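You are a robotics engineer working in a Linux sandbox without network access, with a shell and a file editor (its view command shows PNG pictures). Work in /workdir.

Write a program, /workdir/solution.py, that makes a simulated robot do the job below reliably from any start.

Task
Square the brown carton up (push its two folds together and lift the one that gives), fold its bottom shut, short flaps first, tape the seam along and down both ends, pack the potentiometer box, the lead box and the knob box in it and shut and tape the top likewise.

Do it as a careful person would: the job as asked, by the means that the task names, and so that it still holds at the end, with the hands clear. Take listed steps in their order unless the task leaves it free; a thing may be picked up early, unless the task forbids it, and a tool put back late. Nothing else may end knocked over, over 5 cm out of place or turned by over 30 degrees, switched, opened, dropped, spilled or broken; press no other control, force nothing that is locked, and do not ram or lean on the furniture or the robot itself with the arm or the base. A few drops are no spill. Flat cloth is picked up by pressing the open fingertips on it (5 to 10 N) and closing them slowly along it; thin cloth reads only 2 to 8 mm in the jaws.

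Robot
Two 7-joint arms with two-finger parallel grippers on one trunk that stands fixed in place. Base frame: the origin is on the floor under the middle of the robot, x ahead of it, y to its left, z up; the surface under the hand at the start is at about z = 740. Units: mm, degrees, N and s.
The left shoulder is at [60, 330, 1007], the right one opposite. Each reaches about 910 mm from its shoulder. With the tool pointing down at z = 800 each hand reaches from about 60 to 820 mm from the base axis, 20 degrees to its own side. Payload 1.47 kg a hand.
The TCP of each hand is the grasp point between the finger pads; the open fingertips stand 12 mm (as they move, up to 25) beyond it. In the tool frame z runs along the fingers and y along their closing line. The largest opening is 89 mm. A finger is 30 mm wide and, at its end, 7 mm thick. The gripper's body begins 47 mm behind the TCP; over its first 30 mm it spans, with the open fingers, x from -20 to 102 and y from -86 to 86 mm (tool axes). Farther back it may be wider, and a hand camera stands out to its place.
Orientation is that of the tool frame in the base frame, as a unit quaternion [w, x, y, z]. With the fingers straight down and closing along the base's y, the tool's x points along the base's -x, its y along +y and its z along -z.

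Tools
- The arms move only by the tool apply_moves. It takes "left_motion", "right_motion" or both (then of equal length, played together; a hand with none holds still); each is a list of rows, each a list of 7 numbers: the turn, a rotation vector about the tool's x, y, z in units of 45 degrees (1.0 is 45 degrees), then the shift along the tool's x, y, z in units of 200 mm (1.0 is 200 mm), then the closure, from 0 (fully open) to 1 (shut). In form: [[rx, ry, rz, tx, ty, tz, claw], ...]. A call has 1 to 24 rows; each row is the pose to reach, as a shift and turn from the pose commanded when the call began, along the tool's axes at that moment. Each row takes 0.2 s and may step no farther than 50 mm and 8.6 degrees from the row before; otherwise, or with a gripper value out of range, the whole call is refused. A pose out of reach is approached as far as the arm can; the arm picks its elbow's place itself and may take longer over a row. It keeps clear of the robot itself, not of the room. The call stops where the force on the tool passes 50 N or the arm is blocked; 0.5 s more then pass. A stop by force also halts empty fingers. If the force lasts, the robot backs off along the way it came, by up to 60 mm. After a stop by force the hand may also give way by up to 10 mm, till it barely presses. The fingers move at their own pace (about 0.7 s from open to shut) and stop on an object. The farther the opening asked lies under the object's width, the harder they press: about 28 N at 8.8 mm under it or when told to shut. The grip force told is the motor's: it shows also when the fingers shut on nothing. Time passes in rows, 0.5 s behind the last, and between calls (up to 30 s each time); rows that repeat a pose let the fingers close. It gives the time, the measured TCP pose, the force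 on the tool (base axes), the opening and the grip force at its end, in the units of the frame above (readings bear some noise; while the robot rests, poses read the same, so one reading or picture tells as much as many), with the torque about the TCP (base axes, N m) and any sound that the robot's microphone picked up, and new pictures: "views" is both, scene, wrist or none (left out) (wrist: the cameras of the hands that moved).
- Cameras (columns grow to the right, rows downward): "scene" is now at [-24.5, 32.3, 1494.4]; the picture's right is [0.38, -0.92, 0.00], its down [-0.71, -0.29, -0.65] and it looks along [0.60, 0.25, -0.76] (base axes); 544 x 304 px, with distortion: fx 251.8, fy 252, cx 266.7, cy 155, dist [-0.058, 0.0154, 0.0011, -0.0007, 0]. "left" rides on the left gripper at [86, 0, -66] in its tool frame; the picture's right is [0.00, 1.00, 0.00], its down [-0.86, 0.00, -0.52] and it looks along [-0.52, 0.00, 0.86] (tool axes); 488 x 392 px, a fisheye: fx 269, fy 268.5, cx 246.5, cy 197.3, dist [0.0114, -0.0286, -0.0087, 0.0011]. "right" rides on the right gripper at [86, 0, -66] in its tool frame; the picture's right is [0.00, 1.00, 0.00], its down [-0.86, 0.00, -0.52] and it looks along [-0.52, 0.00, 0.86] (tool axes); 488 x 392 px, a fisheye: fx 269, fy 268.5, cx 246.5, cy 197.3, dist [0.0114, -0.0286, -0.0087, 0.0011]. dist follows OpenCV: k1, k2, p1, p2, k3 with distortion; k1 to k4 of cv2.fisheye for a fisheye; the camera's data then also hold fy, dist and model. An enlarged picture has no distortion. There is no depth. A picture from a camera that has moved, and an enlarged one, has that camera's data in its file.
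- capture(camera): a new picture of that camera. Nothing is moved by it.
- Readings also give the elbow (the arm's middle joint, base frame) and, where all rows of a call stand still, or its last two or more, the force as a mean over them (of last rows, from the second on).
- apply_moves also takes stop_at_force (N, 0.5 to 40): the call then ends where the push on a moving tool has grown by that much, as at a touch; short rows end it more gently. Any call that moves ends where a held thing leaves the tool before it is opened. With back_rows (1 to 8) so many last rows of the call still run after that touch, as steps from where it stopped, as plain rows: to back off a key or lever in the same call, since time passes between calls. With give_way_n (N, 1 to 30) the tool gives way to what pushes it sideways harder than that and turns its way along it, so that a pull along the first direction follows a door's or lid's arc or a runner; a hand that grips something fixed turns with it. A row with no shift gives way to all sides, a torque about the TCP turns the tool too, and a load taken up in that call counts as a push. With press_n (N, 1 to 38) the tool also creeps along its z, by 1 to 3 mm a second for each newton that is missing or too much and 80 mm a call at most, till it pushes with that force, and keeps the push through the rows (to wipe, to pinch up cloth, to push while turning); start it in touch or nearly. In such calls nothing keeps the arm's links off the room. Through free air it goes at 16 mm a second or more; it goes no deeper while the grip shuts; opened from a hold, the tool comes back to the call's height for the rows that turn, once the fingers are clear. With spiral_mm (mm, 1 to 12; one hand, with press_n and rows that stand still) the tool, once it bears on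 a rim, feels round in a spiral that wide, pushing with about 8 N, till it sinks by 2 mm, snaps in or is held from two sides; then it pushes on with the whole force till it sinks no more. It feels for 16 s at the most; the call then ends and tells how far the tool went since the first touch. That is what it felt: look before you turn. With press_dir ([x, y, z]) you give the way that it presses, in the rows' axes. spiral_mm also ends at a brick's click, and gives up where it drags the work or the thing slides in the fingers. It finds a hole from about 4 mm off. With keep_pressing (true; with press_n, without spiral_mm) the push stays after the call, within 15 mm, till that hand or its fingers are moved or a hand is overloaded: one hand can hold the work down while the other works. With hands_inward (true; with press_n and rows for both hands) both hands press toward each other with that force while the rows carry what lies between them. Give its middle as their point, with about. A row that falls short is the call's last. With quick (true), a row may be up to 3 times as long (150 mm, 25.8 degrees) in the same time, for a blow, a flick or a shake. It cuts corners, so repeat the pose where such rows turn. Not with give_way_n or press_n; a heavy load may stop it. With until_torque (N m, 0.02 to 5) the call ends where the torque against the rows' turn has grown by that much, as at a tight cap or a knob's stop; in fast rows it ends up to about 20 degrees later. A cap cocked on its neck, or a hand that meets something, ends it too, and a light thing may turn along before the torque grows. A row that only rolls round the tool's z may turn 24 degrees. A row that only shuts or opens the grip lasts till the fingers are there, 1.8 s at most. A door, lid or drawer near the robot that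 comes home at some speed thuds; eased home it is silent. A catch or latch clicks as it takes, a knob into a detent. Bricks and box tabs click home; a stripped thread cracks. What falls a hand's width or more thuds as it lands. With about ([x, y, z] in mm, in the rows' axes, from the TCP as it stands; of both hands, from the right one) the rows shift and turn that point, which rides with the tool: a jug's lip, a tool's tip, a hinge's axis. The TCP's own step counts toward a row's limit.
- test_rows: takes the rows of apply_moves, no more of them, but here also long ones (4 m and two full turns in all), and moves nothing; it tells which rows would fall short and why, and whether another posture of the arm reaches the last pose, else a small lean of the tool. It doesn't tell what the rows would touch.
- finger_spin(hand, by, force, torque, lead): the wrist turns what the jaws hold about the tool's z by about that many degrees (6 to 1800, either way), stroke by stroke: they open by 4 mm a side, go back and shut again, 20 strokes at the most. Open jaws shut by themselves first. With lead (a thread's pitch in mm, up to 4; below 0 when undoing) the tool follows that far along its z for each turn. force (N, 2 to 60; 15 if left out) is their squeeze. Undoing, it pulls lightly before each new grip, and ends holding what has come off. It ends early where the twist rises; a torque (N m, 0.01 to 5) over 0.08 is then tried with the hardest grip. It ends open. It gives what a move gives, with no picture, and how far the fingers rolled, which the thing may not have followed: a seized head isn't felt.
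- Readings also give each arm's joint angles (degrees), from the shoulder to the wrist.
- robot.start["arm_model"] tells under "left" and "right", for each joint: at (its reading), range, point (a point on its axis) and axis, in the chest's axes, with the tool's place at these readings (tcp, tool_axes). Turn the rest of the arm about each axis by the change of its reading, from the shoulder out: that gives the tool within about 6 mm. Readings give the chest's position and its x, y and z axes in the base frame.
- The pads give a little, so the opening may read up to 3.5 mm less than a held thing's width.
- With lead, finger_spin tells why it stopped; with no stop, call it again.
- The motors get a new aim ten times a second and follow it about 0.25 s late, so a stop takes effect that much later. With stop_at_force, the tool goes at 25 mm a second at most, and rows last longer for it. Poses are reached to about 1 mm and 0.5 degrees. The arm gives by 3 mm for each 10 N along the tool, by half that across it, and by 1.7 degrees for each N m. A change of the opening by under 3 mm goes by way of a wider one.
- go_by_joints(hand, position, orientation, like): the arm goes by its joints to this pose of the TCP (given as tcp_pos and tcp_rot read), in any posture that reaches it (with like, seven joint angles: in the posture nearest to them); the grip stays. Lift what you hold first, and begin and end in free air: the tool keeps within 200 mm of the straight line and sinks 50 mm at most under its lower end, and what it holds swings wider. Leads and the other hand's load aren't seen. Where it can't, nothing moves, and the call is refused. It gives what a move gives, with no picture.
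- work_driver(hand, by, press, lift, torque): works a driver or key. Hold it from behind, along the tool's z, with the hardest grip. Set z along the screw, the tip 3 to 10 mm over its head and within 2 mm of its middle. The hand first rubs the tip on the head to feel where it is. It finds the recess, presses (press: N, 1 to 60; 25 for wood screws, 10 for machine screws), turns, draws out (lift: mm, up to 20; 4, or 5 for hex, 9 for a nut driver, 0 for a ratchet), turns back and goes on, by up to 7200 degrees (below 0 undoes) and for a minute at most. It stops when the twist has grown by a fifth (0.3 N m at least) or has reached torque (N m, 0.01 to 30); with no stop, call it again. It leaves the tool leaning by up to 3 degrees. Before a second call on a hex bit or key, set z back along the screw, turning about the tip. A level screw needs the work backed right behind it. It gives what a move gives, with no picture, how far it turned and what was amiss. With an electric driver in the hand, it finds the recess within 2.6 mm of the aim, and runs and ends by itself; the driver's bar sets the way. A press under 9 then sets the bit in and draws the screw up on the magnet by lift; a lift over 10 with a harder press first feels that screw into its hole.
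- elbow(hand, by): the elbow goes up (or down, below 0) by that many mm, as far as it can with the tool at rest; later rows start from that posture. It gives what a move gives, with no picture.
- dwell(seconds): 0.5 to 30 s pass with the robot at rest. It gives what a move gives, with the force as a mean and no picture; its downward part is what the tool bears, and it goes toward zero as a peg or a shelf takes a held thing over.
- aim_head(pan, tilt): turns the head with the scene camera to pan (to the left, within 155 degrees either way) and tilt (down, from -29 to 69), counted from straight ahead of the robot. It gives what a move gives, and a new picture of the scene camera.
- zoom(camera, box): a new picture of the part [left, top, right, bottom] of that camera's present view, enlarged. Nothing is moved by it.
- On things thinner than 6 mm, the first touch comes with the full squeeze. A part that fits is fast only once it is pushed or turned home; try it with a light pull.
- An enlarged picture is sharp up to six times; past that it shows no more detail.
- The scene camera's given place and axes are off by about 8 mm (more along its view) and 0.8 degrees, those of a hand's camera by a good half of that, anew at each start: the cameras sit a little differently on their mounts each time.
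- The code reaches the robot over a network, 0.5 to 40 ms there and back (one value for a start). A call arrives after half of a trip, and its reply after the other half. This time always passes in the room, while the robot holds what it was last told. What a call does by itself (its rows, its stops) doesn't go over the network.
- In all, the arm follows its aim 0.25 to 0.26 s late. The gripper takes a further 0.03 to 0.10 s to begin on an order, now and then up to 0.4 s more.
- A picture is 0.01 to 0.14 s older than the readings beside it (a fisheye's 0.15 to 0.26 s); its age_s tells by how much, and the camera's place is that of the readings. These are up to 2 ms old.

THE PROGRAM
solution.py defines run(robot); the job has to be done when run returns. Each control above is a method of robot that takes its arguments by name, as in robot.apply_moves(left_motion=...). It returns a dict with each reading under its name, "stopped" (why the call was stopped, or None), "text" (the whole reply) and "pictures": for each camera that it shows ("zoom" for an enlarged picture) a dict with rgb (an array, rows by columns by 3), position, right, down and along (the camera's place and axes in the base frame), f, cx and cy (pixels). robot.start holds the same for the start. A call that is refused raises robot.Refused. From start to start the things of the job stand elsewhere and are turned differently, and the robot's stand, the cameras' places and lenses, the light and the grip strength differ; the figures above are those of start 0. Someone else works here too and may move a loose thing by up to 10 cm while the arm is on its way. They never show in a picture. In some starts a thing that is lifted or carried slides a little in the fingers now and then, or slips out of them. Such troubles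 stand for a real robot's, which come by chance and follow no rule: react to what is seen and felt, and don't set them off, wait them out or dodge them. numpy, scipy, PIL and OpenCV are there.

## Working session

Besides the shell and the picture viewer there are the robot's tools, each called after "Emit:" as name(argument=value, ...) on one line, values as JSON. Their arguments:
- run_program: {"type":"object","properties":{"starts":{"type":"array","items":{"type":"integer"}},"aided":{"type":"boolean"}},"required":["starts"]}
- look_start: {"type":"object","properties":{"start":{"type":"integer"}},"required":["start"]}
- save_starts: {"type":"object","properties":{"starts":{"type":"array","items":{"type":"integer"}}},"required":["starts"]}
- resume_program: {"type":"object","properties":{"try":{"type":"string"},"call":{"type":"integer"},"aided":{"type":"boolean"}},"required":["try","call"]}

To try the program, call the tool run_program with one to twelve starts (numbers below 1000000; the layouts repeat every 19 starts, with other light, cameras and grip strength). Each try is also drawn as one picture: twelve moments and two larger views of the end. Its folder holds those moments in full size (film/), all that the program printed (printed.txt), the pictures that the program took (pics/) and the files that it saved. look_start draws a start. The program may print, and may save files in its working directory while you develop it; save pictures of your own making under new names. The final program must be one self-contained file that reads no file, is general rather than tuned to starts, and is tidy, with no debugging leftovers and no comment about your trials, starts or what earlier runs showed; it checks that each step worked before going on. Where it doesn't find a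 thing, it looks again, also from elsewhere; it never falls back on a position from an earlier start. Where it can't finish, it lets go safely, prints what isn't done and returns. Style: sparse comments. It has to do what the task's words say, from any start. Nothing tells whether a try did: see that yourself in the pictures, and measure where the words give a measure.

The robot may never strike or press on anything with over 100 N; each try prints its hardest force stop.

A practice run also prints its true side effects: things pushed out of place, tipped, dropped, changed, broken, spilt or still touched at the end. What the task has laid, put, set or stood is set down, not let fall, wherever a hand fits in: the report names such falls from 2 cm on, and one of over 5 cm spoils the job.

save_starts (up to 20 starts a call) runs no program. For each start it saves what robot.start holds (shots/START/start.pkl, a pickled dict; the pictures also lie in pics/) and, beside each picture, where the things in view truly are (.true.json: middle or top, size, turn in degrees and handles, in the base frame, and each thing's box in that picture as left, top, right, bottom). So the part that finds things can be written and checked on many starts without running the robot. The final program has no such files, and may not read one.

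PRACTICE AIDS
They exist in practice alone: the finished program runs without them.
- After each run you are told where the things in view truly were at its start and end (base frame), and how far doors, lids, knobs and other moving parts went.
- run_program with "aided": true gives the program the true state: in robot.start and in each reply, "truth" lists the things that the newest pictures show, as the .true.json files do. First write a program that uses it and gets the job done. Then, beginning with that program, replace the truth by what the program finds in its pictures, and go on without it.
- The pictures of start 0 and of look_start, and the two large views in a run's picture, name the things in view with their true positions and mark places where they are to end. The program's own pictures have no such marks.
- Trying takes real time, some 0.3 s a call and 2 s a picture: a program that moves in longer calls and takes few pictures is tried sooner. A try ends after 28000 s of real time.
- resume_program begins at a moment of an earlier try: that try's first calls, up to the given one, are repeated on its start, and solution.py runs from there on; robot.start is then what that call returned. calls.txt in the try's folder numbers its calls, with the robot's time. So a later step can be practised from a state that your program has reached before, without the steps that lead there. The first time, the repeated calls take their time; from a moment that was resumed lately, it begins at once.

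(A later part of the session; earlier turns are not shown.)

Emit:
run_program(starts=[100,101,102,103,104,105,106,107,108,109,110,111])

```text
start 100: the program ran to its end; ended at 856 s after 475 calls; force stops 0; side effects: none; picture: runs/061_start100/film.png
truly, at the start (base frame, mm): potentiometer box middle [399.0, 385.0, 760.0], turned -99.0 degrees; brown carton inside top [513.0, 53.0, 818.0], turned -108.0 degrees; lead box middle [393.0, 209.0, 760.0], turned 16.0 degrees; knob box middle [561.0, 241.0, 760.0], turned -44.0 degrees; brown carton back bottom flap middle [424.0, -75.0, 751.0], turned to 0.0 degrees (shut 90.0, open 0.0); brown carton back wall middle [508.0, -103.0, 751.0], turned to 178.0 degrees (shut 90.0, open 0.0); brown carton back top flap middle [593.0, -131.0, 751.0], turned to 0.0 degrees (shut 90.0, open 0.0); brown carton front bottom flap middle [471.0, 67.0, 742.0], turned to 0.0 degrees (shut 90.0, open 0.0); brown carton left bottom flap middle [486.0, 99.0, 748.0], turned to 0.0 degrees (shut 90.0, open 0.0); brown carton left wall middle [567.0, 72.0, 748.0], turned to 2.0 degrees (shut 90.0, open 0.0); brown carton front top flap middle [640.0, 11.0, 742.0], turned to 0.0 degrees (shut 90.0, open 0.0); brown carton left top flap middle [647.0, 45.0, 748.0], turned to 0.0 degrees (shut 90.0, open 0.0); red tape gun middle [487.0, -413.0, 769.0], turned 10.0 degrees; carton leaflet middle [841.0, -24.0, 873.0], turned -85.0 degrees
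truly, at the end (base frame, mm): brown carton middle [509.0, -44.0, 792.0], turned 177.0 degrees; brown carton back top flap middle [509.0, 72.0, 843.0], turned to 89.8 degrees (shut 90.0, open 0.0); brown carton right top flap middle [437.0, 38.0, 839.0], turned to 89.7 degrees (shut 90.0, open 0.0)
truly, parts that move: brown carton back bottom flap turns from 90 (shut) to 0 (open) degrees: 0 at the start, 0 to 90.1 on the way, 90 at the end; brown carton back wall turns from 90 (shut) to 0 (open) degrees: 178 at the start, 45 to 178 on the way, 92.5 at the end; brown carton back top flap turns from 90 (shut) to 0 (open) degrees: 0 at the start, -69.8 to 90 on the way, 89.8 at the end; brown carton front bottom flap turns from 90 (shut) to 0 (open) degrees: 0 at the start, 0 to 90.2 on the way, 90 at the end; brown carton left bottom flap turns from 90 (shut) to 0 (open) degrees: 0 at the start, 0 to 158 on the way, 89.7 at the end; brown carton left wall turns from 90 (shut) to 0 (open) degrees: 2 at the start, 2 to 135 on the way, 87.5 at the end; brown carton front top flap turns from 90 (shut) to 0 (open) degrees: 0 at the start, -70.2 to 90.1 on the way, 90 at the end; brown carton left top flap turns from 90 (shut) to 0 (open) degrees: 0 at the start, -0.2 to 105.4 on the way, 89.7 at the end
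== end: call 475 t=856

start 101: the program ran to its end; ended at 831 s after 462 calls; force stops 0; side effects: none; picture: runs/061_start101/film.png
truly, at the start (base frame, mm): brown carton middle [475.0, 9.0, 742.0], turned -77.0 degrees; potentiometer box middle [450.0, 393.0, 760.0], turned 82.0 degrees; brown carton inside top [432.0, -1.0, 818.0], turned -77.0 degrees; lead box middle [447.0, 210.0, 760.0], turned 81.0 degrees; knob box middle [641.0, 286.0, 760.0], turned 20.0 degrees; brown carton left bottom flap middle [384.0, 24.0, 748.0], turned to 0.0 degrees (shut 90.0, open 0.0); brown carton front bottom flap middle [389.0, -11.0, 742.0], turned to 0.0 degrees (shut 90.0, open 0.0); brown carton back bottom flap middle [424.0, -157.0, 751.0], turned to 0.0 degrees (shut 90.0, open 0.0); brown carton left wall middle [467.0, 43.0, 748.0], turned to 2.0 degrees (shut 90.0, open 0.0); brown carton back wall middle [510.0, -136.0, 751.0], turned to 178.0 degrees (shut 90.0, open 0.0); brown carton left top flap middle [550.0, 63.0, 748.0], turned to 0.0 degrees (shut 90.0, open 0.0); brown carton front top flap middle [562.0, 30.0, 742.0], turned to 0.0 degrees (shut 90.0, open 0.0); brown carton back top flap middle [596.0, -116.0, 751.0], turned to 0.0 degrees (shut 90.0, open 0.0)
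truly, at the end (base frame, mm): brown carton middle [511.0, -49.0, 792.0], turned 179.0 degrees; brown carton back top flap middle [506.0, 66.0, 843.0], turned to 89.8 degrees (shut 90.0, open 0.0); brown carton right top flap middle [435.0, 30.0, 839.0], turned to 89.7 degrees (shut 90.0, open 0.0)
truly, parts that move: brown carton left bottom flap turns from 90 (shut) to 0 (open) degrees: 0 at the start, 0 to 160 on the way, 89.7 at the end; brown carton front bottom flap turns from 90 (shut) to 0 (open) degrees: 0 at the start, 0 to 90.4 on the way, 90 at the end; brown carton back bottom flap turns from 90 (shut) to 0 (open) degrees: 0 at the start, 0 to 90.5 on the way, 90 at the end; brown carton left wall turns from 90 (shut) to 0 (open) degrees: 2 at the start, 2 to 135 on the way, 87.4 at the end; brown carton back wall turns from 90 (shut) to 0 (open) degrees: 178 at the start, 45 to 178 on the way, 92.6 at the end; brown carton left top flap turns from 90 (shut) to 0 (open) degrees: 0 at the start, 0 to 105.5 on the way, 89.7 at the end; brown carton front top flap turns from 90 (shut) to 0 (open) degrees: 0 at the start, -71.2 to 90.1 on the way, 89.9 at the end; brown carton back top flap turns from 90 (shut) to 0 (open) degrees: 0 at the start, -71.6 to 90 on the way, 89.8 at the end
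== end: call 462 t=830

start 102: the program ran to its end; ended at 461 s after 300 calls; force stops 0; side effects: none; picture: runs/061_start102/film.png
truly, at the start (base frame, mm): brown carton middle [387.0, 84.0, 742.0], turned -53.0 degrees; potentiometer box middle [322.0, 373.0, 760.0], turned 35.0 degrees; brown carton inside top [352.0, 57.0, 818.0], turned -53.0 degrees; lead box middle [499.0, 290.0, 760.0], turned 115.0 degrees; knob box middle [621.0, 297.0, 760.0], turned -51.0 degrees; brown carton back wall middle [478.0, -35.0, 751.0], turned to 178.0 degrees (shut 90.0, open 0.0); brown carton back top flap middle [549.0, 19.0, 751.0], turned to 0.0 degrees (shut 90.0, open 0.0); brown carton back bottom flap middle [408.0, -89.0, 751.0], turned to 0.0 degrees (shut 90.0, open 0.0); brown carton left wall middle [366.0, 112.0, 748.0], turned to 2.0 degrees (shut 90.0, open 0.0); brown carton front top flap middle [458.0, 138.0, 742.0], turned to 0.0 degrees (shut 90.0, open 0.0); brown carton front bottom flap middle [317.0, 30.0, 742.0], turned to 0.0 degrees (shut 90.0, open 0.0); brown carton left top flap middle [434.0, 164.0, 748.0], turned to 0.0 degrees (shut 90.0, open 0.0); brown carton left bottom flap middle [299.0, 61.0, 748.0], turned to 0.0 degrees (shut 90.0, open 0.0); carton leaflet middle [762.0, -34.0, 873.0], turned -106.0 degrees
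truly, at the end (base frame, mm): brown carton middle [487.0, -42.0, 866.0], turned 1.0 degrees; potentiometer box middle [322.0, 373.0, 760.0], turned 35.0 degrees; brown carton inside top [485.0, 35.0, 911.0], turned 1.0 degrees; lead box middle [503.0, 302.0, 760.0], turned 119.0 degrees; knob box middle [621.0, 297.0, 760.0], turned -51.0 degrees; brown carton back bottom flap middle [491.0, 74.0, 917.0], turned to 90.2 degrees (shut 90.0, open 0.0); brown carton back wall middle [490.0, 112.0, 866.0], turned to 92.6 degrees (shut 90.0, open 0.0); brown carton left bottom flap middle [414.0, 32.0, 911.0], turned to 93.7 degrees (shut 90.0, open 0.0); brown carton front bottom flap middle [486.0, -4.0, 917.0], turned to 90.4 degrees (shut 90.0, open 0.0); brown carton right bottom flap middle [562.0, 38.0, 906.0], turned to 100.4 degrees (shut 90.0, open 0.0); brown carton left wall middle [376.0, 32.0, 866.0], turned to 87.4 degrees (shut 90.0, open 0.0); brown carton right wall middle [600.0, 38.0, 866.0], turned to 87.4 degrees (shut 90.0, open 0.0)
truly, parts that move: brown carton back wall turns from 90 (shut) to 0 (open) degrees: 178 at the start, 45 to 178 on the way, 92.6 at the end; brown carton back top flap turns from 90 (shut) to 0 (open) degrees: 0 at the start, -0.4 to 0.2 on the way, 0.1 at the end; brown carton back bottom flap turns from 90 (shut) to 0 (open) degrees: 0 at the start, 0 to 90.6 on the way, 90.2 at the end; brown carton left wall turns from 90 (shut) to 0 (open) degrees: 2 at the start, 2 to 135 on the way, 87.4 at the end; brown carton front top flap turns from 90 (shut) to 0 (open) degrees: 0 at the start, -0.8 to 0.7 on the way, 0.7 at the end; brown carton front bottom flap turns from 90 (shut) to 0 (open) degrees: 0 at the start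, 0 to 90.4 on the way, 90.4 at the end; brown carton left top flap turns from 90 (shut) to 0 (open) degrees: 0 at the start, 0 to 0 on the way, -0 at the end; brown carton left bottom flap turns from 90 (shut) to 0 (open) degrees: 0 at the start, 0 to 162.3 on the way, 93.7 at the end
Trouble: a move was stopped: stopped in row 12 (right hand): the held thing left the tool; the commanded pose is now the measured one
Trouble: a move was stopped: stopped in row 7 (right hand): the force on the tool changed by as much as was asked; the commanded pose now lies on the 
Trouble: a move was stopped: stopped in row 8 (right hand): the force on the tool changed by as much as was asked; the commanded pose now lies on the 
Trouble: a move was stopped: stopped in row 8 (right hand): the force on the tool changed by as much as was asked; the commanded pose now lies on the 
FAILED ['File "solution.py", line 1171, in tidy_gun', 'File "solution.py", line 1211, in topple_gun', 'File "solution.py", line 1199, in pinch_gun', '

start 103: the program ran to its end; ended at 990 s after 553 calls; force stops 0; side effects: none; picture: runs/061_start103/film.png
truly, at the start (base frame, mm): brown carton middle [392.0, 52.0, 742.0], turned -72.0 degrees; potentiometer box middle [388.0, 383.0, 760.0], turned 42.0 degrees; brown carton inside top [349.0, 38.0, 818.0], turned -72.0 degrees; lead box middle [534.0, 306.0, 760.0], turned -93.0 degrees; knob box middle [662.0, 289.0, 760.0], turned -143.0 degrees; brown carton back wall middle [437.0, -91.0, 751.0], turned to 178.0 degrees (shut 90.0, open 0.0); brown carton back bottom flap middle [353.0, -118.0, 751.0], turned to 0.0 degrees (shut 90.0, open 0.0); brown carton left wall middle [381.0, 85.0, 748.0], turned to 2.0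 degrees (shut 90.0, open 0.0); brown carton front bottom flap middle [307.0, 25.0, 742.0], turned to 0.0 degrees (shut 90.0, open 0.0); brown carton left bottom flap middle [300.0, 59.0, 748.0], turned to 0.0 degrees (shut 90.0, open 0.0); brown carton back top flap middle [522.0, -63.0, 751.0], turned to 0.0 degrees (shut 90.0, open 0.0); brown carton front top flap middle [476.0, 79.0, 742.0], turned to 0.0 degrees (shut 90.0, open 0.0); brown carton left top flap middle [462.0, 111.0, 748.0], turned to 0.0 degrees (shut 90.0, open 0.0)
truly, at the end (base frame, mm): brown carton middle [513.0, -42.0, 792.0], turned 179.0 degrees; brown carton back top flap middle [508.0, 74.0, 843.0], turned to 89.7 degrees (shut 90.0, open 0.0); brown carton right top flap middle [437.0, 38.0, 839.0], turned to 89.7 degrees (shut 90.0, open 0.0)
truly, parts that move: brown carton back wall turns from 90 (shut) to 0 (open) degrees: 178 at the start, 45 to 178 on the way, 92.6 at the end; brown carton back bottom flap turns from 90 (shut) to 0 (open) degrees: 0 at the start, 0 to 90.6 on the way, 90 at the end; brown carton left wall turns from 90 (shut) to 0 (open) degrees: 2 at the start, 2 to 135 on the way, 87.4 at the end; brown carton front bottom flap turns from 90 (shut) to 0 (open) degrees: 0 at the start, 0 to 90.4 on the way, 90 at the end; brown carton left bottom flap turns from 90 (shut) to 0 (open) degrees: 0 at the start, 0 to 161 on the way, 89.7 at the end; brown carton back top flap turns from 90 (shut) to 0 (open) degrees: 0 at the start, -71.2 to 90 on the way, 89.7 at the end; brown carton front top flap turns from 90 (shut) to 0 (open) degrees: 0 at the start, -70.2 to 90 on the way, 90 at the end; brown carton left top flap turns from 90 (shut) to 0 (open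) degrees: 0 at the start, 0 to 105.5 on the way, 89.7 at the end
Trouble: the tape doesn't hold the flaps down
== end: call 553 t=990

start 104: the program ran to its end; ended at 915 s after 580 calls; force stops 0; side effects: none; picture: runs/061_start104/film.png
truly, at the start (base frame, mm): brown carton middle [593.0, 0.0, 742.0], turned -87.0 degrees; potentiometer box middle [491.0, 197.0, 760.0], turned -95.0 degrees; brown carton inside top [548.0, -2.0, 818.0], turned -87.0 degrees; lead box middle [598.0, 328.0, 760.0], turned -76.0 degrees; knob box middle [718.0, 244.0, 760.0], turned -130.0 degrees; brown carton back bottom flap middle [511.0, -154.0, 751.0], turned to 0.0 degrees (shut 90.0, open 0.0); brown carton front bottom flap middle [504.0, -4.0, 742.0], turned to 0.0 degrees (shut 90.0, open 0.0); brown carton left bottom flap middle [506.0, 31.0, 748.0], turned to 0.0 degrees (shut 90.0, open 0.0); brown carton back wall middle [600.0, -150.0, 751.0], turned to 178.0 degrees (shut 90.0, open 0.0); brown carton left wall middle [591.0, 35.0, 748.0], turned to 2.0 degrees (shut 90.0, open 0.0); brown carton back top flap middle [688.0, -146.0, 751.0], turned to 0.0 degrees (shut 90.0, open 0.0); brown carton front top flap middle [682.0, 4.0, 742.0], turned to 0.0 degrees (shut 90.0, open 0.0); brown carton left top flap middle [676.0, 39.0, 748.0], turned to 0.0 degrees (shut 90.0, open 0.0); red tape gun middle [591.0, -337.0, 769.0], turned 24.0 degrees
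truly, at the end (base frame, mm): brown carton middle [515.0, -52.0, 792.0], turned 178.0 degrees; brown carton back top flap middle [514.0, 64.0, 844.0], turned to 89.0 degrees (shut 90.0, open 0.0)
truly, parts that move: brown carton back bottom flap turns from 90 (shut) to 0 (open) degrees: 0 at the start, 0 to 90.6 on the way, 90 at the end; brown carton front bottom flap turns from 90 (shut) to 0 (open) degrees: 0 at the start, 0 to 90.5 on the way, 90 at the end; brown carton left bottom flap turns from 90 (shut) to 0 (open) degrees: 0 at the start, 0 to 163.9 on the way, 89.7 at the end; brown carton back wall turns from 90 (shut) to 0 (open) degrees: 178 at the start, 45 to 178 on the way, 92.3 at the end; brown carton left wall turns from 90 (shut) to 0 (open) degrees: 2 at the start, 2 to 135 on the way, 87.7 at the end; brown carton back top flap turns from 90 (shut) to 0 (open) degrees: 0 at the start, -70.9 to 89.2 on the way, 89 at the end; brown carton front top flap turns from 90 (shut) to 0 (open) degrees: 0 at the start, -70 to 89.4 on the way, 89.3 at the end; brown carton left top flap turns from 90 (shut) to 0 (open) degrees: 0 at the start, -0.1 to 102.6 on the way, 89.7 at the end
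Trouble: the potentiometer box can't be seen as expected
Trouble: the potentiometer box can't be seen as expected
Trouble: the potentiometer box can't be seen as expected
Trouble: the potentiometer box can't be seen as expected
== end: call 580 t=914

start 105: the program ran to its end; ended at 944 s after 531 calls; force stops 0; side effects: none; picture: runs/061_start105/film.png
truly, at the start (base frame, mm): brown carton middle [618.0, 37.0, 742.0], turned -90.0 degrees; potentiometer box middle [498.0, 227.0, 760.0], turned -33.0 degrees; brown carton inside top [573.0, 37.0, 818.0], turned -90.0 degrees; lead box middle [629.0, 357.0, 760.0], turned -179.0 degrees; knob box middle [728.0, 223.0, 760.0], turned -123.0 degrees; brown carton back bottom flap middle [529.0, -113.0, 751.0], turned to 0.0 degrees (shut 90.0, open 0.0); brown carton back wall middle [618.0, -113.0, 751.0], turned to 178.0 degrees (shut 90.0, open 0.0); brown carton front bottom flap middle [529.0, 37.0, 742.0], turned to 0.0 degrees (shut 90.0, open 0.0); brown carton left bottom flap middle [533.0, 73.0, 748.0], turned to 0.0 degrees (shut 90.0, open 0.0); brown carton left wall middle [618.0, 72.0, 748.0], turned to 2.0 degrees (shut 90.0, open 0.0); brown carton back top flap middle [707.0, -113.0, 751.0], turned to 0.0 degrees (shut 90.0, open 0.0); brown carton front top flap middle [707.0, 37.0, 742.0], turned to 0.0 degrees (shut 90.0, open 0.0); brown carton left top flap middle [703.0, 72.0, 748.0], turned to 0.0 degrees (shut 90.0, open 0.0); red tape gun middle [647.0, -374.0, 769.0], turned 10.0 degrees
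truly, at the end (base frame, mm): brown carton middle [522.0, -50.0, 792.0], turned 179.0 degrees; brown carton back top flap middle [519.0, 66.0, 843.0], turned to 89.7 degrees (shut 90.0, open 0.0); brown carton right top flap middle [447.0, 30.0, 839.0], turned to 89.7 degrees (shut 90.0, open 0.0)
truly, parts that move: brown carton back bottom flap turns from 90 (shut) to 0 (open) degrees: 0 at the start, 0 to 90.1 on the way, 90 at the end; brown carton back wall turns from 90 (shut) to 0 (open) degrees: 178 at the start, 45 to 178 on the way, 92 at the end; brown carton front bottom flap turns from 90 (shut) to 0 (open) degrees: 0 at the start, 0 to 90.3 on the way, 90 at the end; brown carton left bottom flap turns from 90 (shut) to 0 (open) degrees: 0 at the start, 0 to 161.5 on the way, 89.7 at the end; brown carton left wall turns from 90 (shut) to 0 (open) degrees: 2 at the start, 2 to 135 on the way, 88 at the end; brown carton back top flap turns from 90 (shut) to 0 (open) degrees: 0 at the start, -70.9 to 90 on the way, 89.7 at the end; brown carton front top flap turns from 90 (shut) to 0 (open) degrees: 0 at the start, -71.3 to 90.1 on the way, 90 at the end; brown carton left top flap turns from 90 (shut) to 0 (open) degrees: 0 at the start, -0.7 to 104.4 on the way, 89.7 at the end
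== end: call 531 t=944

start 106: the program ran to its end; ended at 833 s after 455 calls; force stops 0; side effects: none; picture: runs/061_start106/film.png
truly, at the start (base frame, mm): brown carton middle [506.0, 45.0, 742.0], turned -120.0 degrees; potentiometer box middle [377.0, 364.0, 760.0], turned 142.0 degrees; brown carton inside top [468.0, 68.0, 818.0], turned -120.0 degrees; lead box middle [531.0, 295.0, 760.0], turned -89.0 degrees; knob box middle [639.0, 256.0, 760.0], turned 141.0 degrees; brown carton back wall middle [431.0, -84.0, 751.0], turned to 178.0 degrees (shut 90.0, open 0.0); brown carton back top flap middle [508.0, -129.0, 751.0], turned to 0.0 degrees (shut 90.0, open 0.0); brown carton back bottom flap middle [354.0, -40.0, 751.0], turned to 0.0 degrees (shut 90.0, open 0.0); brown carton right bottom flap middle [340.0, -72.0, 744.0], turned to -0.0 degrees (shut 90.0, open 0.0); brown carton left wall middle [524.0, 75.0, 748.0], turned to 2.0 degrees (shut 90.0, open 0.0); brown carton front top flap middle [583.0, 0.0, 742.0], turned to 0.0 degrees (shut 90.0, open 0.0); brown carton front bottom flap middle [430.0, 90.0, 742.0], turned to 0.0 degrees (shut 90.0, open 0.0); brown carton left top flap middle [597.0, 33.0, 748.0], turned to 0.0 degrees (shut 90.0, open 0.0); brown carton left bottom flap middle [451.0, 118.0, 748.0], turned to 0.0 degrees (shut 90.0, open 0.0); carton leaflet middle [808.0, -40.0, 873.0], turned -99.0 degrees; red tape gun middle [571.0, -369.0, 769.0], turned 0.0 degrees
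truly, at the end (base frame, mm): brown carton middle [514.0, -38.0, 792.0], turned 179.0 degrees; brown carton back top flap middle [510.0, 78.0, 843.0], turned to 89.9 degrees (shut 90.0, open 0.0); brown carton right top flap middle [438.0, 43.0, 839.0], turned to 89.7 degrees (shut 90.0, open 0.0)
truly, parts that move: brown carton back wall turns from 90 (shut) to 0 (open) degrees: 178 at the start, 45 to 178 on the way, 92.6 at the end; brown carton back top flap turns from 90 (shut) to 0 (open) degrees: 0 at the start, -71.5 to 90 on the way, 89.9 at the end; brown carton back bottom flap turns from 90 (shut) to 0 (open) degrees: 0 at the start, 0 to 90.6 on the way, 90 at the end; brown carton right bottom flap turns from 90 (shut) to 0 (open) degrees: -0 at the start, -0 to 172 on the way, 89.7 at the end; brown carton left wall turns from 90 (shut) to 0 (open) degrees: 2 at the start, 2 to 135 on the way, 87.4 at the end; brown carton front top flap turns from 90 (shut) to 0 (open) degrees: 0 at the start, -73.6 to 90 on the way, 90 at the end; brown carton front bottom flap turns from 90 (shut) to 0 (open) degrees: 0 at the start, 0 to 90.4 on the way, 90 at the end; brown carton left top flap turns from 90 (shut) to 0 (open) degrees: 0 at the start, 0 to 106.3 on the way, 89.7 at the end
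== end: call 455 t=832

start 107: the program ran to its end; ended at 1023 s after 570 calls; force stops 1, the hardest at 58 N; side effects: none; picture: runs/061_start107/film.png
truly, at the start (base frame, mm): brown carton middle [571.0, 145.0, 742.0], turned -91.0 degrees; potentiometer box middle [525.0, 340.0, 760.0], turned -23.0 degrees; brown carton inside top [526.0, 146.0, 818.0], turned -91.0 degrees; lead box middle [640.0, 471.0, 760.0], turned -4.0 degrees; knob box middle [768.0, 385.0, 760.0], turned -93.0 degrees; brown carton back bottom flap middle [480.0, -3.0, 751.0], turned to 0.0 degrees (shut 90.0, open 0.0); brown carton back wall middle [569.0, -5.0, 751.0], turned to 178.0 degrees (shut 90.0, open 0.0); brown carton front bottom flap middle [482.0, 147.0, 742.0], turned to 0.0 degrees (shut 90.0, open 0.0); brown carton left bottom flap middle [487.0, 182.0, 748.0], turned to 0.0 degrees (shut 90.0, open 0.0); brown carton back top flap middle [657.0, -6.0, 751.0], turned to 0.0 degrees (shut 90.0, open 0.0); brown carton left wall middle [571.0, 180.0, 748.0], turned to 2.0 degrees (shut 90.0, open 0.0); brown carton front top flap middle [660.0, 144.0, 742.0], turned to 0.0 degrees (shut 90.0, open 0.0); brown carton left top flap middle [656.0, 179.0, 748.0], turned to 0.0 degrees (shut 90.0, open 0.0); red tape gun middle [537.0, -297.0, 769.0], turned 36.0 degrees
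truly, at the end (base frame, mm): brown carton middle [513.0, -43.0, 792.0], turned 179.0 degrees; brown carton back top flap middle [509.0, 72.0, 844.0], turned to 88.7 degrees (shut 90.0, open 0.0); brown carton right top flap middle [438.0, 37.0, 839.0], turned to 89.7 degrees (shut 90.0, open 0.0)
truly, parts that move: brown carton back bottom flap turns from 90 (shut) to 0 (open) degrees: 0 at the start, 0 to 90 on the way, 90 at the end; brown carton back wall turns from 90 (shut) to 0 (open) degrees: 178 at the start, 45 to 178 on the way, 92.6 at the end; brown carton front bottom flap turns from 90 (shut) to 0 (open) degrees: 0 at the start, 0 to 90.1 on the way, 90 at the end; brown carton left bottom flap turns from 90 (shut) to 0 (open) degrees: 0 at the start, 0 to 164.6 on the way, 89.7 at the end; brown carton back top flap turns from 90 (shut) to 0 (open) degrees: 0 at the start, -73 to 88.8 on the way, 88.7 at the end; brown carton left wall turns from 90 (shut) to 0 (open) degrees: 2 at the start, 2 to 135 on the way, 87.4 at the end; brown carton front top flap turns from 90 (shut) to 0 (open) degrees: 0 at the start, -72.8 to 89 on the way, 89 at the end; brown carton left top flap turns from 90 (shut) to 0 (open) degrees: 0 at the start, -0.7 to 106.5 on the way, 89.7 at the end
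Trouble: a move was stopped: stopped in row 12 (right hand): the force on the tool passed its limit at 58 N (the readings are from after the stop); th
Trouble: the roller doesn't meet the carton
Trouble: a move was stopped: stopped in row 9 (left hand): the held thing left the tool; the commanded pose is now the measured one
== end: call 570 t=1023

start 108: the program ran to its end; ended at 952 s after 532 calls; force stops 0; side effects: none; picture: runs/061_start108/film.png
truly, at the start (base frame, mm): potentiometer box middle [292.0, 242.0, 760.0], turned 92.0 degrees; brown carton inside top [488.0, 79.0, 818.0], turned -126.0 degrees; lead box middle [411.0, 292.0, 760.0], turned 129.0 degrees; knob box middle [561.0, 295.0, 760.0], turned 147.0 degrees; brown carton back wall middle [437.0, -69.0, 751.0], turned to 178.0 degrees (shut 90.0, open 0.0); brown carton back bottom flap middle [365.0, -18.0, 751.0], turned to 0.0 degrees (shut 90.0, open 0.0); brown carton left wall middle [544.0, 81.0, 748.0], turned to 2.0 degrees (shut 90.0, open 0.0); brown carton front bottom flap middle [452.0, 104.0, 742.0], turned to 0.0 degrees (shut 90.0, open 0.0); brown carton left bottom flap middle [475.0, 131.0, 748.0], turned to 0.0 degrees (shut 90.0, open 0.0); brown carton back top flap middle [509.0, -121.0, 751.0], turned to 0.0 degrees (shut 90.0, open 0.0); brown carton front top flap middle [596.0, 1.0, 742.0], turned to 0.0 degrees (shut 90.0, open 0.0); brown carton left top flap middle [614.0, 32.0, 748.0], turned to 0.0 degrees (shut 90.0, open 0.0); carton leaflet middle [795.0, -32.0, 873.0], turned -96.0 degrees
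truly, at the end (base frame, mm): brown carton middle [510.0, -41.0, 792.0], turned 179.0 degrees; brown carton back top flap middle [506.0, 75.0, 843.0], turned to 89.7 degrees (shut 90.0, open 0.0); brown carton right top flap middle [435.0, 39.0, 839.0], turned to 89.7 degrees (shut 90.0, open 0.0)
truly, parts that move: brown carton back wall turns from 90 (shut) to 0 (open) degrees: 178 at the start, 45 to 178 on the way, 92.6 at the end; brown carton back bottom flap turns from 90 (shut) to 0 (open) degrees: 0 at the start, 0 to 90.6 on the way, 90 at the end; brown carton left wall turns from 90 (shut) to 0 (open) degrees: 2 at the start, 2 to 135 on the way, 87.4 at the end; brown carton front bottom flap turns from 90 (shut) to 0 (open) degrees: 0 at the start, 0 to 90.4 on the way, 90 at the end; brown carton left bottom flap turns from 90 (shut) to 0 (open) degrees: 0 at the start, 0 to 162.5 on the way, 89.7 at the end; brown carton back top flap turns from 90 (shut) to 0 (open) degrees: 0 at the start, -73.9 to 89.8 on the way, 89.7 at the end; brown carton front top flap turns from 90 (shut) to 0 (open) degrees: 0 at the start, -70.7 to 90 on the way, 89.9 at the end; brown carton left top flap turns from 90 (shut) to 0 (open) degrees: 0 at the start, -0.1 to 104.9 on the way, 89.7 at the end
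Trouble: the roller doesn't meet the carton
== end: call 532 t=952

start 109: the program ran to its end; ended at 460 s after 436 calls; force stops 0; side effects: none; picture: runs/061_start109/film.png
truly, at the start (base frame, mm): brown carton middle [382.0, 128.0, 742.0], turned -98.0 degrees; potentiometer box middle [325.0, 390.0, 760.0], turned 173.0 degrees; brown carton inside top [338.0, 134.0, 818.0], turned -98.0 degrees; lead box middle [537.0, 288.0, 760.0], turned -113.0 degrees; knob box middle [616.0, 444.0, 760.0], turned 120.0 degrees; brown carton back wall middle [361.0, -21.0, 751.0], turned to 178.0 degrees (shut 90.0, open 0.0); brown carton back top flap middle [449.0, -33.0, 751.0], turned to 0.0 degrees (shut 90.0, open 0.0); brown carton left wall middle [387.0, 163.0, 748.0], turned to 2.0 degrees (shut 90.0, open 0.0); brown carton back bottom flap middle [273.0, -8.0, 751.0], turned to 0.0 degrees (shut 90.0, open 0.0); brown carton front top flap middle [470.0, 115.0, 742.0], turned to 0.0 degrees (shut 90.0, open 0.0); brown carton left top flap middle [471.0, 151.0, 748.0], turned to 0.0 degrees (shut 90.0, open 0.0); brown carton front bottom flap middle [294.0, 140.0, 742.0], turned to 0.0 degrees (shut 90.0, open 0.0); brown carton left bottom flap middle [303.0, 175.0, 748.0], turned to 0.0 degrees (shut 90.0, open 0.0)
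truly, at the end (base frame, mm): brown carton middle [485.0, -46.0, 866.0], turned -1.0 degrees; potentiometer box middle [325.0, 390.0, 760.0], turned 173.0 degrees; brown carton inside top [486.0, 31.0, 911.0], turned -1.0 degrees; lead box middle [538.0, 298.0, 760.0], turned -112.0 degrees; knob box middle [616.0, 444.0, 760.0], turned 120.0 degrees; brown carton back bottom flap middle [493.0, 82.0, 945.0], turned to 43.3 degrees (shut 90.0, open 0.0); brown carton front bottom flap middle [486.0, -21.0, 946.0], turned to 40.1 degrees (shut 90.0, open 0.0); brown carton back wall middle [493.0, 108.0, 866.0], turned to 92.4 degrees (shut 90.0, open 0.0); brown carton left bottom flap middle [415.0, 30.0, 911.0], turned to 93.8 degrees (shut 90.0, open 0.0); brown carton right bottom flap middle [564.0, 32.0, 906.0], turned to 100.8 degrees (shut 90.0, open 0.0); brown carton left wall middle [377.0, 32.0, 866.0], turned to 87.6 degrees (shut 90.0, open 0.0)
truly, parts that move: brown carton back wall turns from 90 (shut) to 0 (open) degrees: 178 at the start, 45 to 178 on the way, 92.4 at the end; brown carton back top flap turns from 90 (shut) to 0 (open) degrees: 0 at the start, 0 to 1.1 on the way, 0.8 at the end; brown carton left wall turns from 90 (shut) to 0 (open) degrees: 2 at the start, 2 to 135 on the way, 87.6 at the end; brown carton back bottom flap turns from 90 (shut) to 0 (open) degrees: 0 at the start, 0 to 87.8 on the way, 43.3 at the end; brown carton front top flap turns from 90 (shut) to 0 (open) degrees: 0 at the start, -0.2 to 1 on the way, 0.4 at the end; brown carton left top flap turns from 90 (shut) to 0 (open) degrees: 0 at the start, 0 to 0 on the way, -0 at the end; brown carton front bottom flap turns from 90 (shut) to 0 (open)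 degrees: 0 at the start, 0 to 82.1 on the way, 40.1 at the end; brown carton left bottom flap turns from 90 (shut) to 0 (open) degrees: 0 at the start, 0 to 162 on the way, 93.8 at the end
Trouble: a move was stopped: stopped (right hand): the held thing left the tool; the commanded pose is now the measured one
Trouble: a move was stopped: stopped in row 3 (right hand): the force on the tool changed by as much as was asked; the commanded pose now lies on the 
Trouble: a move was stopped: stopped in row 3 (right hand): the force on the tool changed by as much as was asked; the commanded pose now lies on the 
Trouble: a move was stopped: stopped in row 3 (right hand): the force on the tool changed by as much as was asked; the commanded pose now lies on the 
Trouble: a move was stopped: stopped in row 3 (right hand): the force on the tool changed by as much as was asked; the commanded pose now lies on the 
Trouble: a move was stopped: stopped in row 3 (right hand): the force on the tool changed by as much as was asked; the commanded pose now lies on the 
Trouble: a move was stopped: stopped in row 3 (right hand): the force on the tool changed by as much as was asked; the commanded pose now lies on the 
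Trouble: a move was stopped: stopped in row 3 (right hand): the force on the tool changed by as much as was asked; the commanded pose now lies on the 
Trouble: a move was stopped: stopped in row 3 (right hand): the force on the tool changed by as much as was asked; the commanded pose now lies on the 
FAILED ['File "solution.py", line 768, in attempt', 'File "solution.py", line 1175, in tidy_gun', 'File "solution.py", line 1250, in right_gun', 'File

start 110: the program ran to its end; ended at 1518 s after 849 calls; force stops 0; side effects: none; picture: runs/061_start110/film.png
truly, at the start (base frame, mm): brown carton middle [442.0, -21.0, 742.0], turned -106.0 degrees; potentiometer box middle [440.0, 246.0, 760.0], turned 152.0 degrees; brown carton inside top [399.0, -9.0, 818.0], turned -106.0 degrees; lead box middle [659.0, 374.0, 760.0], turned 166.0 degrees; knob box middle [675.0, 253.0, 760.0], turned 17.0 degrees; brown carton left bottom flap middle [370.0, 36.0, 748.0], turned to 0.0 degrees (shut 90.0, open 0.0); brown carton left wall middle [452.0, 12.0, 748.0], turned to 2.0 degrees (shut 90.0, open 0.0); brown carton front bottom flap middle [356.0, 4.0, 742.0], turned to 0.0 degrees (shut 90.0, open 0.0); brown carton back wall middle [400.0, -165.0, 751.0], turned to 178.0 degrees (shut 90.0, open 0.0); brown carton back bottom flap middle [315.0, -140.0, 751.0], turned to 0.0 degrees (shut 90.0, open 0.0); brown carton left top flap middle [533.0, -11.0, 748.0], turned to 0.0 degrees (shut 90.0, open 0.0); brown carton front top flap middle [527.0, -46.0, 742.0], turned to 0.0 degrees (shut 90.0, open 0.0); brown carton back top flap middle [485.0, -190.0, 751.0], turned to 0.0 degrees (shut 90.0, open 0.0)
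truly, at the end (base frame, mm): brown carton middle [507.0, -38.0, 792.0], turned 176.0 degrees; brown carton back top flap middle [508.0, 78.0, 843.0], turned to 89.6 degrees (shut 90.0, open 0.0); brown carton right top flap middle [436.0, 46.0, 839.0], turned to 89.7 degrees (shut 90.0, open 0.0)
truly, parts that move: brown carton left bottom flap turns from 90 (shut) to 0 (open) degrees: 0 at the start, 0 to 164 on the way, 89.7 at the end; brown carton left wall turns from 90 (shut) to 0 (open) degrees: 2 at the start, 2 to 135 on the way, 87.4 at the end; brown carton front bottom flap turns from 90 (shut) to 0 (open) degrees: 0 at the start, 0 to 90.2 on the way, 90 at the end; brown carton back wall turns from 90 (shut) to 0 (open) degrees: 178 at the start, 45 to 178 on the way, 92.6 at the end; brown carton back bottom flap turns from 90 (shut) to 0 (open) degrees: 0 at the start, 0 to 90.1 on the way, 89.9 at the end; brown carton left top flap turns from 90 (shut) to 0 (open) degrees: 0 at the start, -0.1 to 103.3 on the way, 89.7 at the end; brown carton front top flap turns from 90 (shut) to 0 (open) degrees: 0 at the start, -71.2 to 89.8 on the way, 89.7 at the end; brown carton back top flap turns from 90 (shut) to 0 (open) degrees: 0 at the start, -73 to 89.8 on the way, 89.6 at the end
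Trouble: the tape doesn't hold the flaps down
Trouble: the tape doesn't hold the flaps down
Trouble: the tape doesn't hold the flaps down
Trouble: the tape doesn't hold the flaps down
Trouble: the roller doesn't meet the carton
Trouble: a move was stopped: stopped in row 6 (right hand): the force on the tool changed by as much as was asked; the commanded pose now lies on the 
== end: call 849 t=1518

start 111: the program ran to its end; ended at 447 s after 442 calls; force stops 0; side effects: none; picture: runs/061_start111/film.png
truly, at the start (base frame, mm): brown carton middle [554.0, -17.0, 742.0], turned -75.0 degrees; potentiometer box middle [438.0, 361.0, 760.0], turned 174.0 degrees; brown carton inside top [511.0, -29.0, 818.0], turned -75.0 degrees; lead box middle [489.0, 243.0, 760.0], turned -81.0 degrees; knob box middle [660.0, 322.0, 760.0], turned -27.0 degrees; brown carton back bottom flap middle [507.0, -185.0, 751.0], turned to 0.0 degrees (shut 90.0, open 0.0); brown carton back wall middle [593.0, -162.0, 751.0], turned to 178.0 degrees (shut 90.0, open 0.0); brown carton front bottom flap middle [469.0, -40.0, 742.0], turned to 0.0 degrees (shut 90.0, open 0.0); brown carton left bottom flap middle [463.0, -5.0, 748.0], turned to 0.0 degrees (shut 90.0, open 0.0); brown carton left wall middle [545.0, 17.0, 748.0], turned to 2.0 degrees (shut 90.0, open 0.0); brown carton back top flap middle [679.0, -140.0, 751.0], turned to 0.0 degrees (shut 90.0, open 0.0); brown carton front top flap middle [640.0, 5.0, 742.0], turned to 0.0 degrees (shut 90.0, open 0.0); brown carton left top flap middle [628.0, 38.0, 748.0], turned to 0.0 degrees (shut 90.0, open 0.0); red tape gun middle [597.0, -380.0, 769.0], turned 5.0 degrees; carton leaflet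 middle [923.0, -62.0, 873.0], turned -87.0 degrees
truly, at the end (base frame, mm): brown carton middle [512.0, -38.0, 866.0], turned 0.0 degrees; potentiometer box middle [438.0, 361.0, 760.0], turned 174.0 degrees; brown carton inside top [512.0, 39.0, 911.0], turned 0.0 degrees; lead box middle [489.0, 243.0, 760.0], turned -81.0 degrees; knob box middle [660.0, 322.0, 760.0], turned -27.0 degrees; brown carton back bottom flap middle [516.0, 89.0, 945.0], turned to 44.2 degrees (shut 90.0, open 0.0); brown carton front bottom flap middle [512.0, -14.0, 946.0], turned to 39.9 degrees (shut 90.0, open 0.0); brown carton left bottom flap middle [440.0, 37.0, 912.0], turned to 92.4 degrees (shut 90.0, open 0.0); brown carton back wall middle [516.0, 115.0, 866.0], turned to 91.8 degrees (shut 90.0, open 0.0); brown carton right bottom flap middle [588.0, 40.0, 907.0], turned to 100.1 degrees (shut 90.0, open 0.0); brown carton left wall middle [402.0, 38.0, 866.0], turned to 88.2 degrees (shut 90.0, open 0.0)
truly, parts that move: brown carton back bottom flap turns from 90 (shut) to 0 (open) degrees: 0 at the start, 0 to 89.3 on the way, 44.2 at the end; brown carton back wall turns from 90 (shut) to 0 (open) degrees: 178 at the start, 45 to 178 on the way, 91.8 at the end; brown carton front bottom flap turns from 90 (shut) to 0 (open) degrees: 0 at the start, 0 to 81.7 on the way, 39.9 at the end; brown carton left bottom flap turns from 90 (shut) to 0 (open) degrees: 0 at the start, 0 to 159.7 on the way, 92.4 at the end; brown carton left wall turns from 90 (shut) to 0 (open) degrees: 2 at the start, 2 to 135 on the way, 88.2 at the end; brown carton back top flap turns from 90 (shut) to 0 (open) degrees: 0 at the start, -0.1 to 2.7 on the way, 2 at the end; brown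 carton front top flap turns from 90 (shut) to 0 (open) degrees: 0 at the start, -1.4 to 0.7 on the way, -0.9 at the end; brown carton left top flap turns from 90 (shut) to 0 (open) degrees: 0 at the start, 0 to 0 on the way, -0 at the end
Trouble: a move was stopped: stopped in row 17 (right hand): the held thing left the tool; the commanded pose is now the measured one
Trouble: a move was stopped: stopped in row 3 (right hand): the force on the tool changed by as much as was asked; the commanded pose now lies on the 
Trouble: a move was stopped: stopped in row 3 (right hand): the force on the tool changed by as much as was asked; the commanded pose now lies on the 
Trouble: a move was stopped: stopped in row 3 (right hand): the force on the tool changed by as much as was asked; the commanded pose now lies on the 
Trouble: a move was stopped: stopped in row 4 (right hand): the force on the tool changed by as much as was asked; the commanded pose now lies on the 
Trouble: a move was stopped: stopped in row 3 (right hand): the force on the tool changed by as much as was asked; the commanded pose now lies on the 
Trouble: a move was stopped: stopped in row 3 (right hand): the force on the tool changed by as much as was asked; the commanded pose now lies on the 
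Trouble: a move was stopped: stopped in row 3 (right hand): the force on the tool changed by as much as was asked; the commanded pose now lies on the 
Trouble: a move was stopped: stopped in row 3 (right hand): the force on the tool changed by as much as was asked; the commanded pose now lies on the 
FAILED ['File "solution.py", line 768, in attempt', 'File "solution.py", line 1175, in tidy_gun', 'File "solution.py", line 1250, in right_gun', 'File
```

```bash
cd /workdir; for s in 102 109 111; do echo "#### $s"; awk '/== 4_seal/{f=1} f' runs/061_start$s/log.txt | grep -v "    roll" | cut -c1-200 | head -32; done
```

```text
#### 102
== 4_seal: call 150 t=260
carton [487.0, 37.2, -1.2, -2.4, 89.8, 90.0, 42.6, 40.9] [0.61]
tape gun [565.3, -402.9, 0.9, 0.0, 0.0, 1.0] [0.58]
unmoved? right 0.37 [2.4, -2.5, 0.9] [0.37]
  gripped t=270 l e[0, 0, 0] F[0.3, -0.1, -0.1] w89 r e[-2, -2, 0] F[0.7, 0.6, 0.3] w22
in hand [10.8 -2.1 -3.8] 0.28 
unmoved? scene 0.29 [0.3, 0.8, 0.4] [0.29]
  held t=288 l e[-1, -3, 6] F[1.2, 0.2, 10.6] w44 r e[0, -1, 0] F[-0.5, 0.1, -4.8] w22
tape at [114.   0.  16.] min 0.52 med 0.54 share 1.00
  backed t=339 l e[2, -3, 1] F[0.0, 0.5, -0.2] w89 r e[0, -1, 1] F[-0.5, 1.1, 3.2] w22
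  tilt 46 heard: snap t=358 l e[3, -3, 2] F[4.8, 0.9, 0.6] w89 r e[-1, 0, -2] F[-4.5, 0.1, -4.2] w22
Trouble: a move was stopped: stopped in row 12 (right hand): the held thing left the tool; the commanded pose is now the measured one
    at tape:1394 lay_tape:1390 put_gun:1320 move:189 call 214
  trouble t=371 l e[0, 0, 0] F[0.0, 0.0, -0.8] w89 r e[0, 0, 0] F[-0.5, 0.4, -0.6] w0
    hands in carton's frame [-42. 232. 480.] [  17. -273.  372.]
carton [487.2, 34.0, 1.3, -2.5, 90.0, 90.0, 89.7, 86.9] [0.77]
tape at [-102.    0.   53.] min 0.59 med 0.60 share 1.00
tape at [-114.    0.   16.] min 0.67 med 0.71 share 1.00
tape gun [850.8, -226.0, 157.1, 0.0, 1.0, 0.0] [0.32]
tape gun [787.1, -224.3, -19.7, 1.0, 1.0, 0.0] [0.25]
tape gun [848.2, -226.3, 157.6, 2.0, -1.0, 0.0] [0.37]
carton [487.2, 33.9, 1.3, -2.6, 90.0, 90.0, 89.6, 86.9] [0.77]
reach right [7.0, 4.9, 0.8, -8.7] [0.77]
Trouble: a move was stopped: stopped in row 7 (right hand): the force on the tool changed by as much as was asked; the commanded pose now lies on the row's line, as far along as the tool got
    at tidy_gun:1171 topple_gun:1211 pinch_gun:1199 move:189 call 241
  trouble t=393 l e[0, 0, 0] F[0.9, 0.7, 0.3] w89 r e[0, 0, 0] F[-1.6, 1.1, 0.8] w90
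    hands in carton's frame [-32. 237. 480.] [ 318. -251.  147.]
tape gun [850.0, -227.6, 163.3, 0.0, 1.0, 0.0] [0.40]
tape gun [787.2, -224.2, -19.6, 1.0, 1.0, 0.0] [0.25]
tape gun [848.2, -226.1, 157.6, 2.0, -1.0, 0.0] [0.40]
carton [487.1, 34.0, 1.3, -2.5, 90.0, 90.0, 89.6, 86.8] [0.77]
reach right [7.0, 4.9, 0.8, -8.7] [0.77]
#### 109
== 4_seal: call 151 t=255
carton [489.9, 30.8, -0.5, -2.5, 89.1, 90.0, 43.3, 39.9] [0.61]
tape gun [579.0, -296.9, -1.5, 0.0, 0.0, 1.0] [0.62]
unmoved? right 0.36 [-1.1, -1.0, -0.3] [0.36]
  gripped t=264 l e[0, 0, 0] F[0.2, -0.4, 0.1] w89 r e[2, 0, 0] F[1.1, -0.3, -0.1] w22
in hand [-12.6  -1.1  -4.5] 0.05 
Trouble: a move was stopped: stopped (right hand): the held thing left the tool; the commanded pose is now the measured one
    at tape:1394 lay_tape:1353 approach:835 prepare:128 jump:114 call 164
  trouble t=276 l e[0, 0, 0] F[0.0, 0.7, 0.1] w89 r e[0, 0, 0] F[-0.3, -0.6, 0.2] w0
    hands in carton's frame [-42. 239. 480.] [  14. -266.  365.]
tape gun [847.6, -305.6, -102.7, 0.0, 0.0, 0.0] [0.47]
carton [489.9, 30.8, -0.5, -2.6, 88.5, 89.9, 43.3, 39.7] [0.60]
reach right [22.0, 5.0, 0.2, -8.7] [0.60]
  pinched t=303 l e[0, 0, 0] F[0.2, -0.6, 0.1] w89 r e[3, -2, 5] F[0.7, -0.2, 3.0] w27
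  dragged t=322 l e[0, 0, 0] F[-0.4, 0.0, 0.4] w89 r e[2, -2, 5] F[-2.0, -1.0, 11.6] w26
tape gun [555.4, -273.7, -6.0, 0.0, 0.0, 0.0] [0.40]
carton [489.7, 30.8, -0.5, -2.6, 88.5, 89.9, 43.7, 39.7] [0.61]
Trouble: a move was stopped: stopped in row 3 (right hand): the force on the tool changed by as much as was asked; the commanded pose now lies on the row's line, as far along as the tool got
    at tape:1394 lay_tape:1341 tidy_gun:1175 right_gun:1250 move:189 call 212
  trouble t=340 l e[0, 0, 0] F[0.5, 0.0, 0.2] w89 r e[0, 0, 0] F[-2.5, -0.5, 4.7] w60
    hands in carton's frame [-42. 239. 480.] [  23. -282.   79.]
tape gun [555.7, -264.5, -6.4, 0.0, 0.0, 0.0] [0.39]
carton [489.8, 30.8, -0.5, -2.5, 88.2, 89.9, 43.1, 39.6] [0.65]
Trouble: a move was stopped: stopped in row 3 (right hand): the force on the tool changed by as much as was asked; the commanded pose now lies on the row's line, as far along as the tool got
    at tape:1394 lay_tape:1341 tidy_gun:1175 right_gun:1250 move:189 call 244
  trouble t=355 l e[0, 0, 0] F[-1.0, 0.8, -0.6] w89 r e[0, 0, 0] F[-1.6, -0.3, 3.6] w60
    hands in carton's frame [-42. 239. 480.] [  24. -274.   78.]
tape gun [554.5, -260.7, -6.5, 0.0, 0.0, 0.0] [0.40]
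carton [489.8, 30.8, -0.5, -2.5, 87.9, 89.8, 43.4, 39.6] [0.64]
Trouble: a move was stopped: stopped in row 3 (right hand): the force on the tool changed by as much as was asked; the commanded pose now lies on the row's line, as far along as the tool got
    at tape:1394 lay_tape:1341 tidy_gun:1175 right_gun:1250 move:189 call 275
  trouble t=372 l e[0, 0, 0] F[0.1, -0.1, -0.3] w89 r e[0, 0, 0] F[-1.6, -0.2, 3.1] w60
#### 111
== 4_seal: call 162 t=272
carton [514.2, 38.6, 0.2, -2.3, 90.0, 89.9, 43.8, 39.3] [0.94]
tape gun [594.8, -373.8, 5.1, 0.0, 0.0, 1.0] [0.63]
unmoved? right 0.39 [3.5, -5.4, 0.5] [0.39]
  gripped t=281 l e[0, 1, 0] F[0.7, 0.0, 1.0] w89 r e[0, -1, -1] F[0.7, 0.2, -0.1] w22
Trouble: a move was stopped: stopped in row 17 (right hand): the held thing left the tool; the commanded pose is now the measured one
    at tape:1394 lay_tape:1343 pick_gun:1294 hover:192 move:189 call 173
  trouble t=291 l e[0, 1, 0] F[0.4, -0.3, -1.2] w89 r e[0, 0, 0] F[-0.5, 0.6, -1.1] w0
    hands in carton's frame [-63. 231. 480.] [ -14. -295.  339.]
tape gun [615.0, -217.0, -99.0, 0.0, 0.0, 0.0] [0.46]
carton [514.2, 38.4, 0.1, -2.3, 90.0, 89.8, 43.9, 39.3] [0.93]
reach right [13.0, 0.0, 0.0, -10.0] [0.93]
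  pinched t=306 l e[0, 1, 0] F[1.1, -0.8, -0.3] w89 r e[-1, 4, 0] F[1.3, -0.7, 0.9] w22
  dragged t=316 l e[0, 1, 0] F[0.2, -0.5, -0.1] w89 r e[-1, 4, -2] F[-0.3, 0.8, -1.9] w22
tape gun [553.7, -259.5, -1.2, 0.0, 0.0, 0.0] [0.39]
carton [514.3, 38.4, 0.2, -2.1, 90.0, 89.7, 43.8, 39.7] [0.93]
Trouble: a move was stopped: stopped in row 3 (right hand): the force on the tool changed by as much as was asked; the commanded pose now lies on the row's line, as far along as the tool got
    at tape:1394 lay_tape:1341 tidy_gun:1175 right_gun:1250 move:189 call 220
  trouble t=330 l e[0, 1, 0] F[0.1, -0.3, -0.8] w89 r e[0, 0, 0] F[-1.5, -1.8, 1.6] w60
    hands in carton's frame [-63. 232. 480.] [ -11. -280.   72.]
tape gun [556.6, -258.2, -1.8, 0.0, 0.0, 0.0] [0.39]
carton [514.4, 38.4, 0.1, -2.2, 90.0, 89.6, 43.8, 40.0] [0.93]
Trouble: a move was stopped: stopped in row 3 (right hand): the force on the tool changed by as much as was asked; the commanded pose now lies on the row's line, as far along as the tool got
    at tape:1394 lay_tape:1341 tidy_gun:1175 right_gun:1250 move:189 call 251
  trouble t=346 l e[0, 1, 0] F[0.5, 0.5, 0.6] w89 r e[0, 0, 0] F[0.5, -1.4, 2.8] w60
    hands in carton's frame [-64. 232. 480.] [  -2. -279.   79.]
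tape gun [553.7, -255.2, -2.2, 0.0, 0.0, 0.0] [0.39]
carton [514.3, 38.4, 0.1, -2.3, 90.0, 89.4, 43.8, 39.5] [0.93]
Trouble: a move was stopped: stopped in row 3 (right hand): the force on the tool changed by as much as was asked; the commanded pose now lies on the row's line, as far along as the tool got
    at tape:1394 lay_tape:1341 tidy_gun:1175 right_gun:1250 move:189 call 281
  trouble t=361 l e[0, 1, 0] F[0.0, 0.7, 0.1] w89 r e[0, 0, 0] F[-0.7, 0.7, -1.3] w60
    hands in carton's frame [-64. 232. 480.] [  -8. -275.   73.]
```

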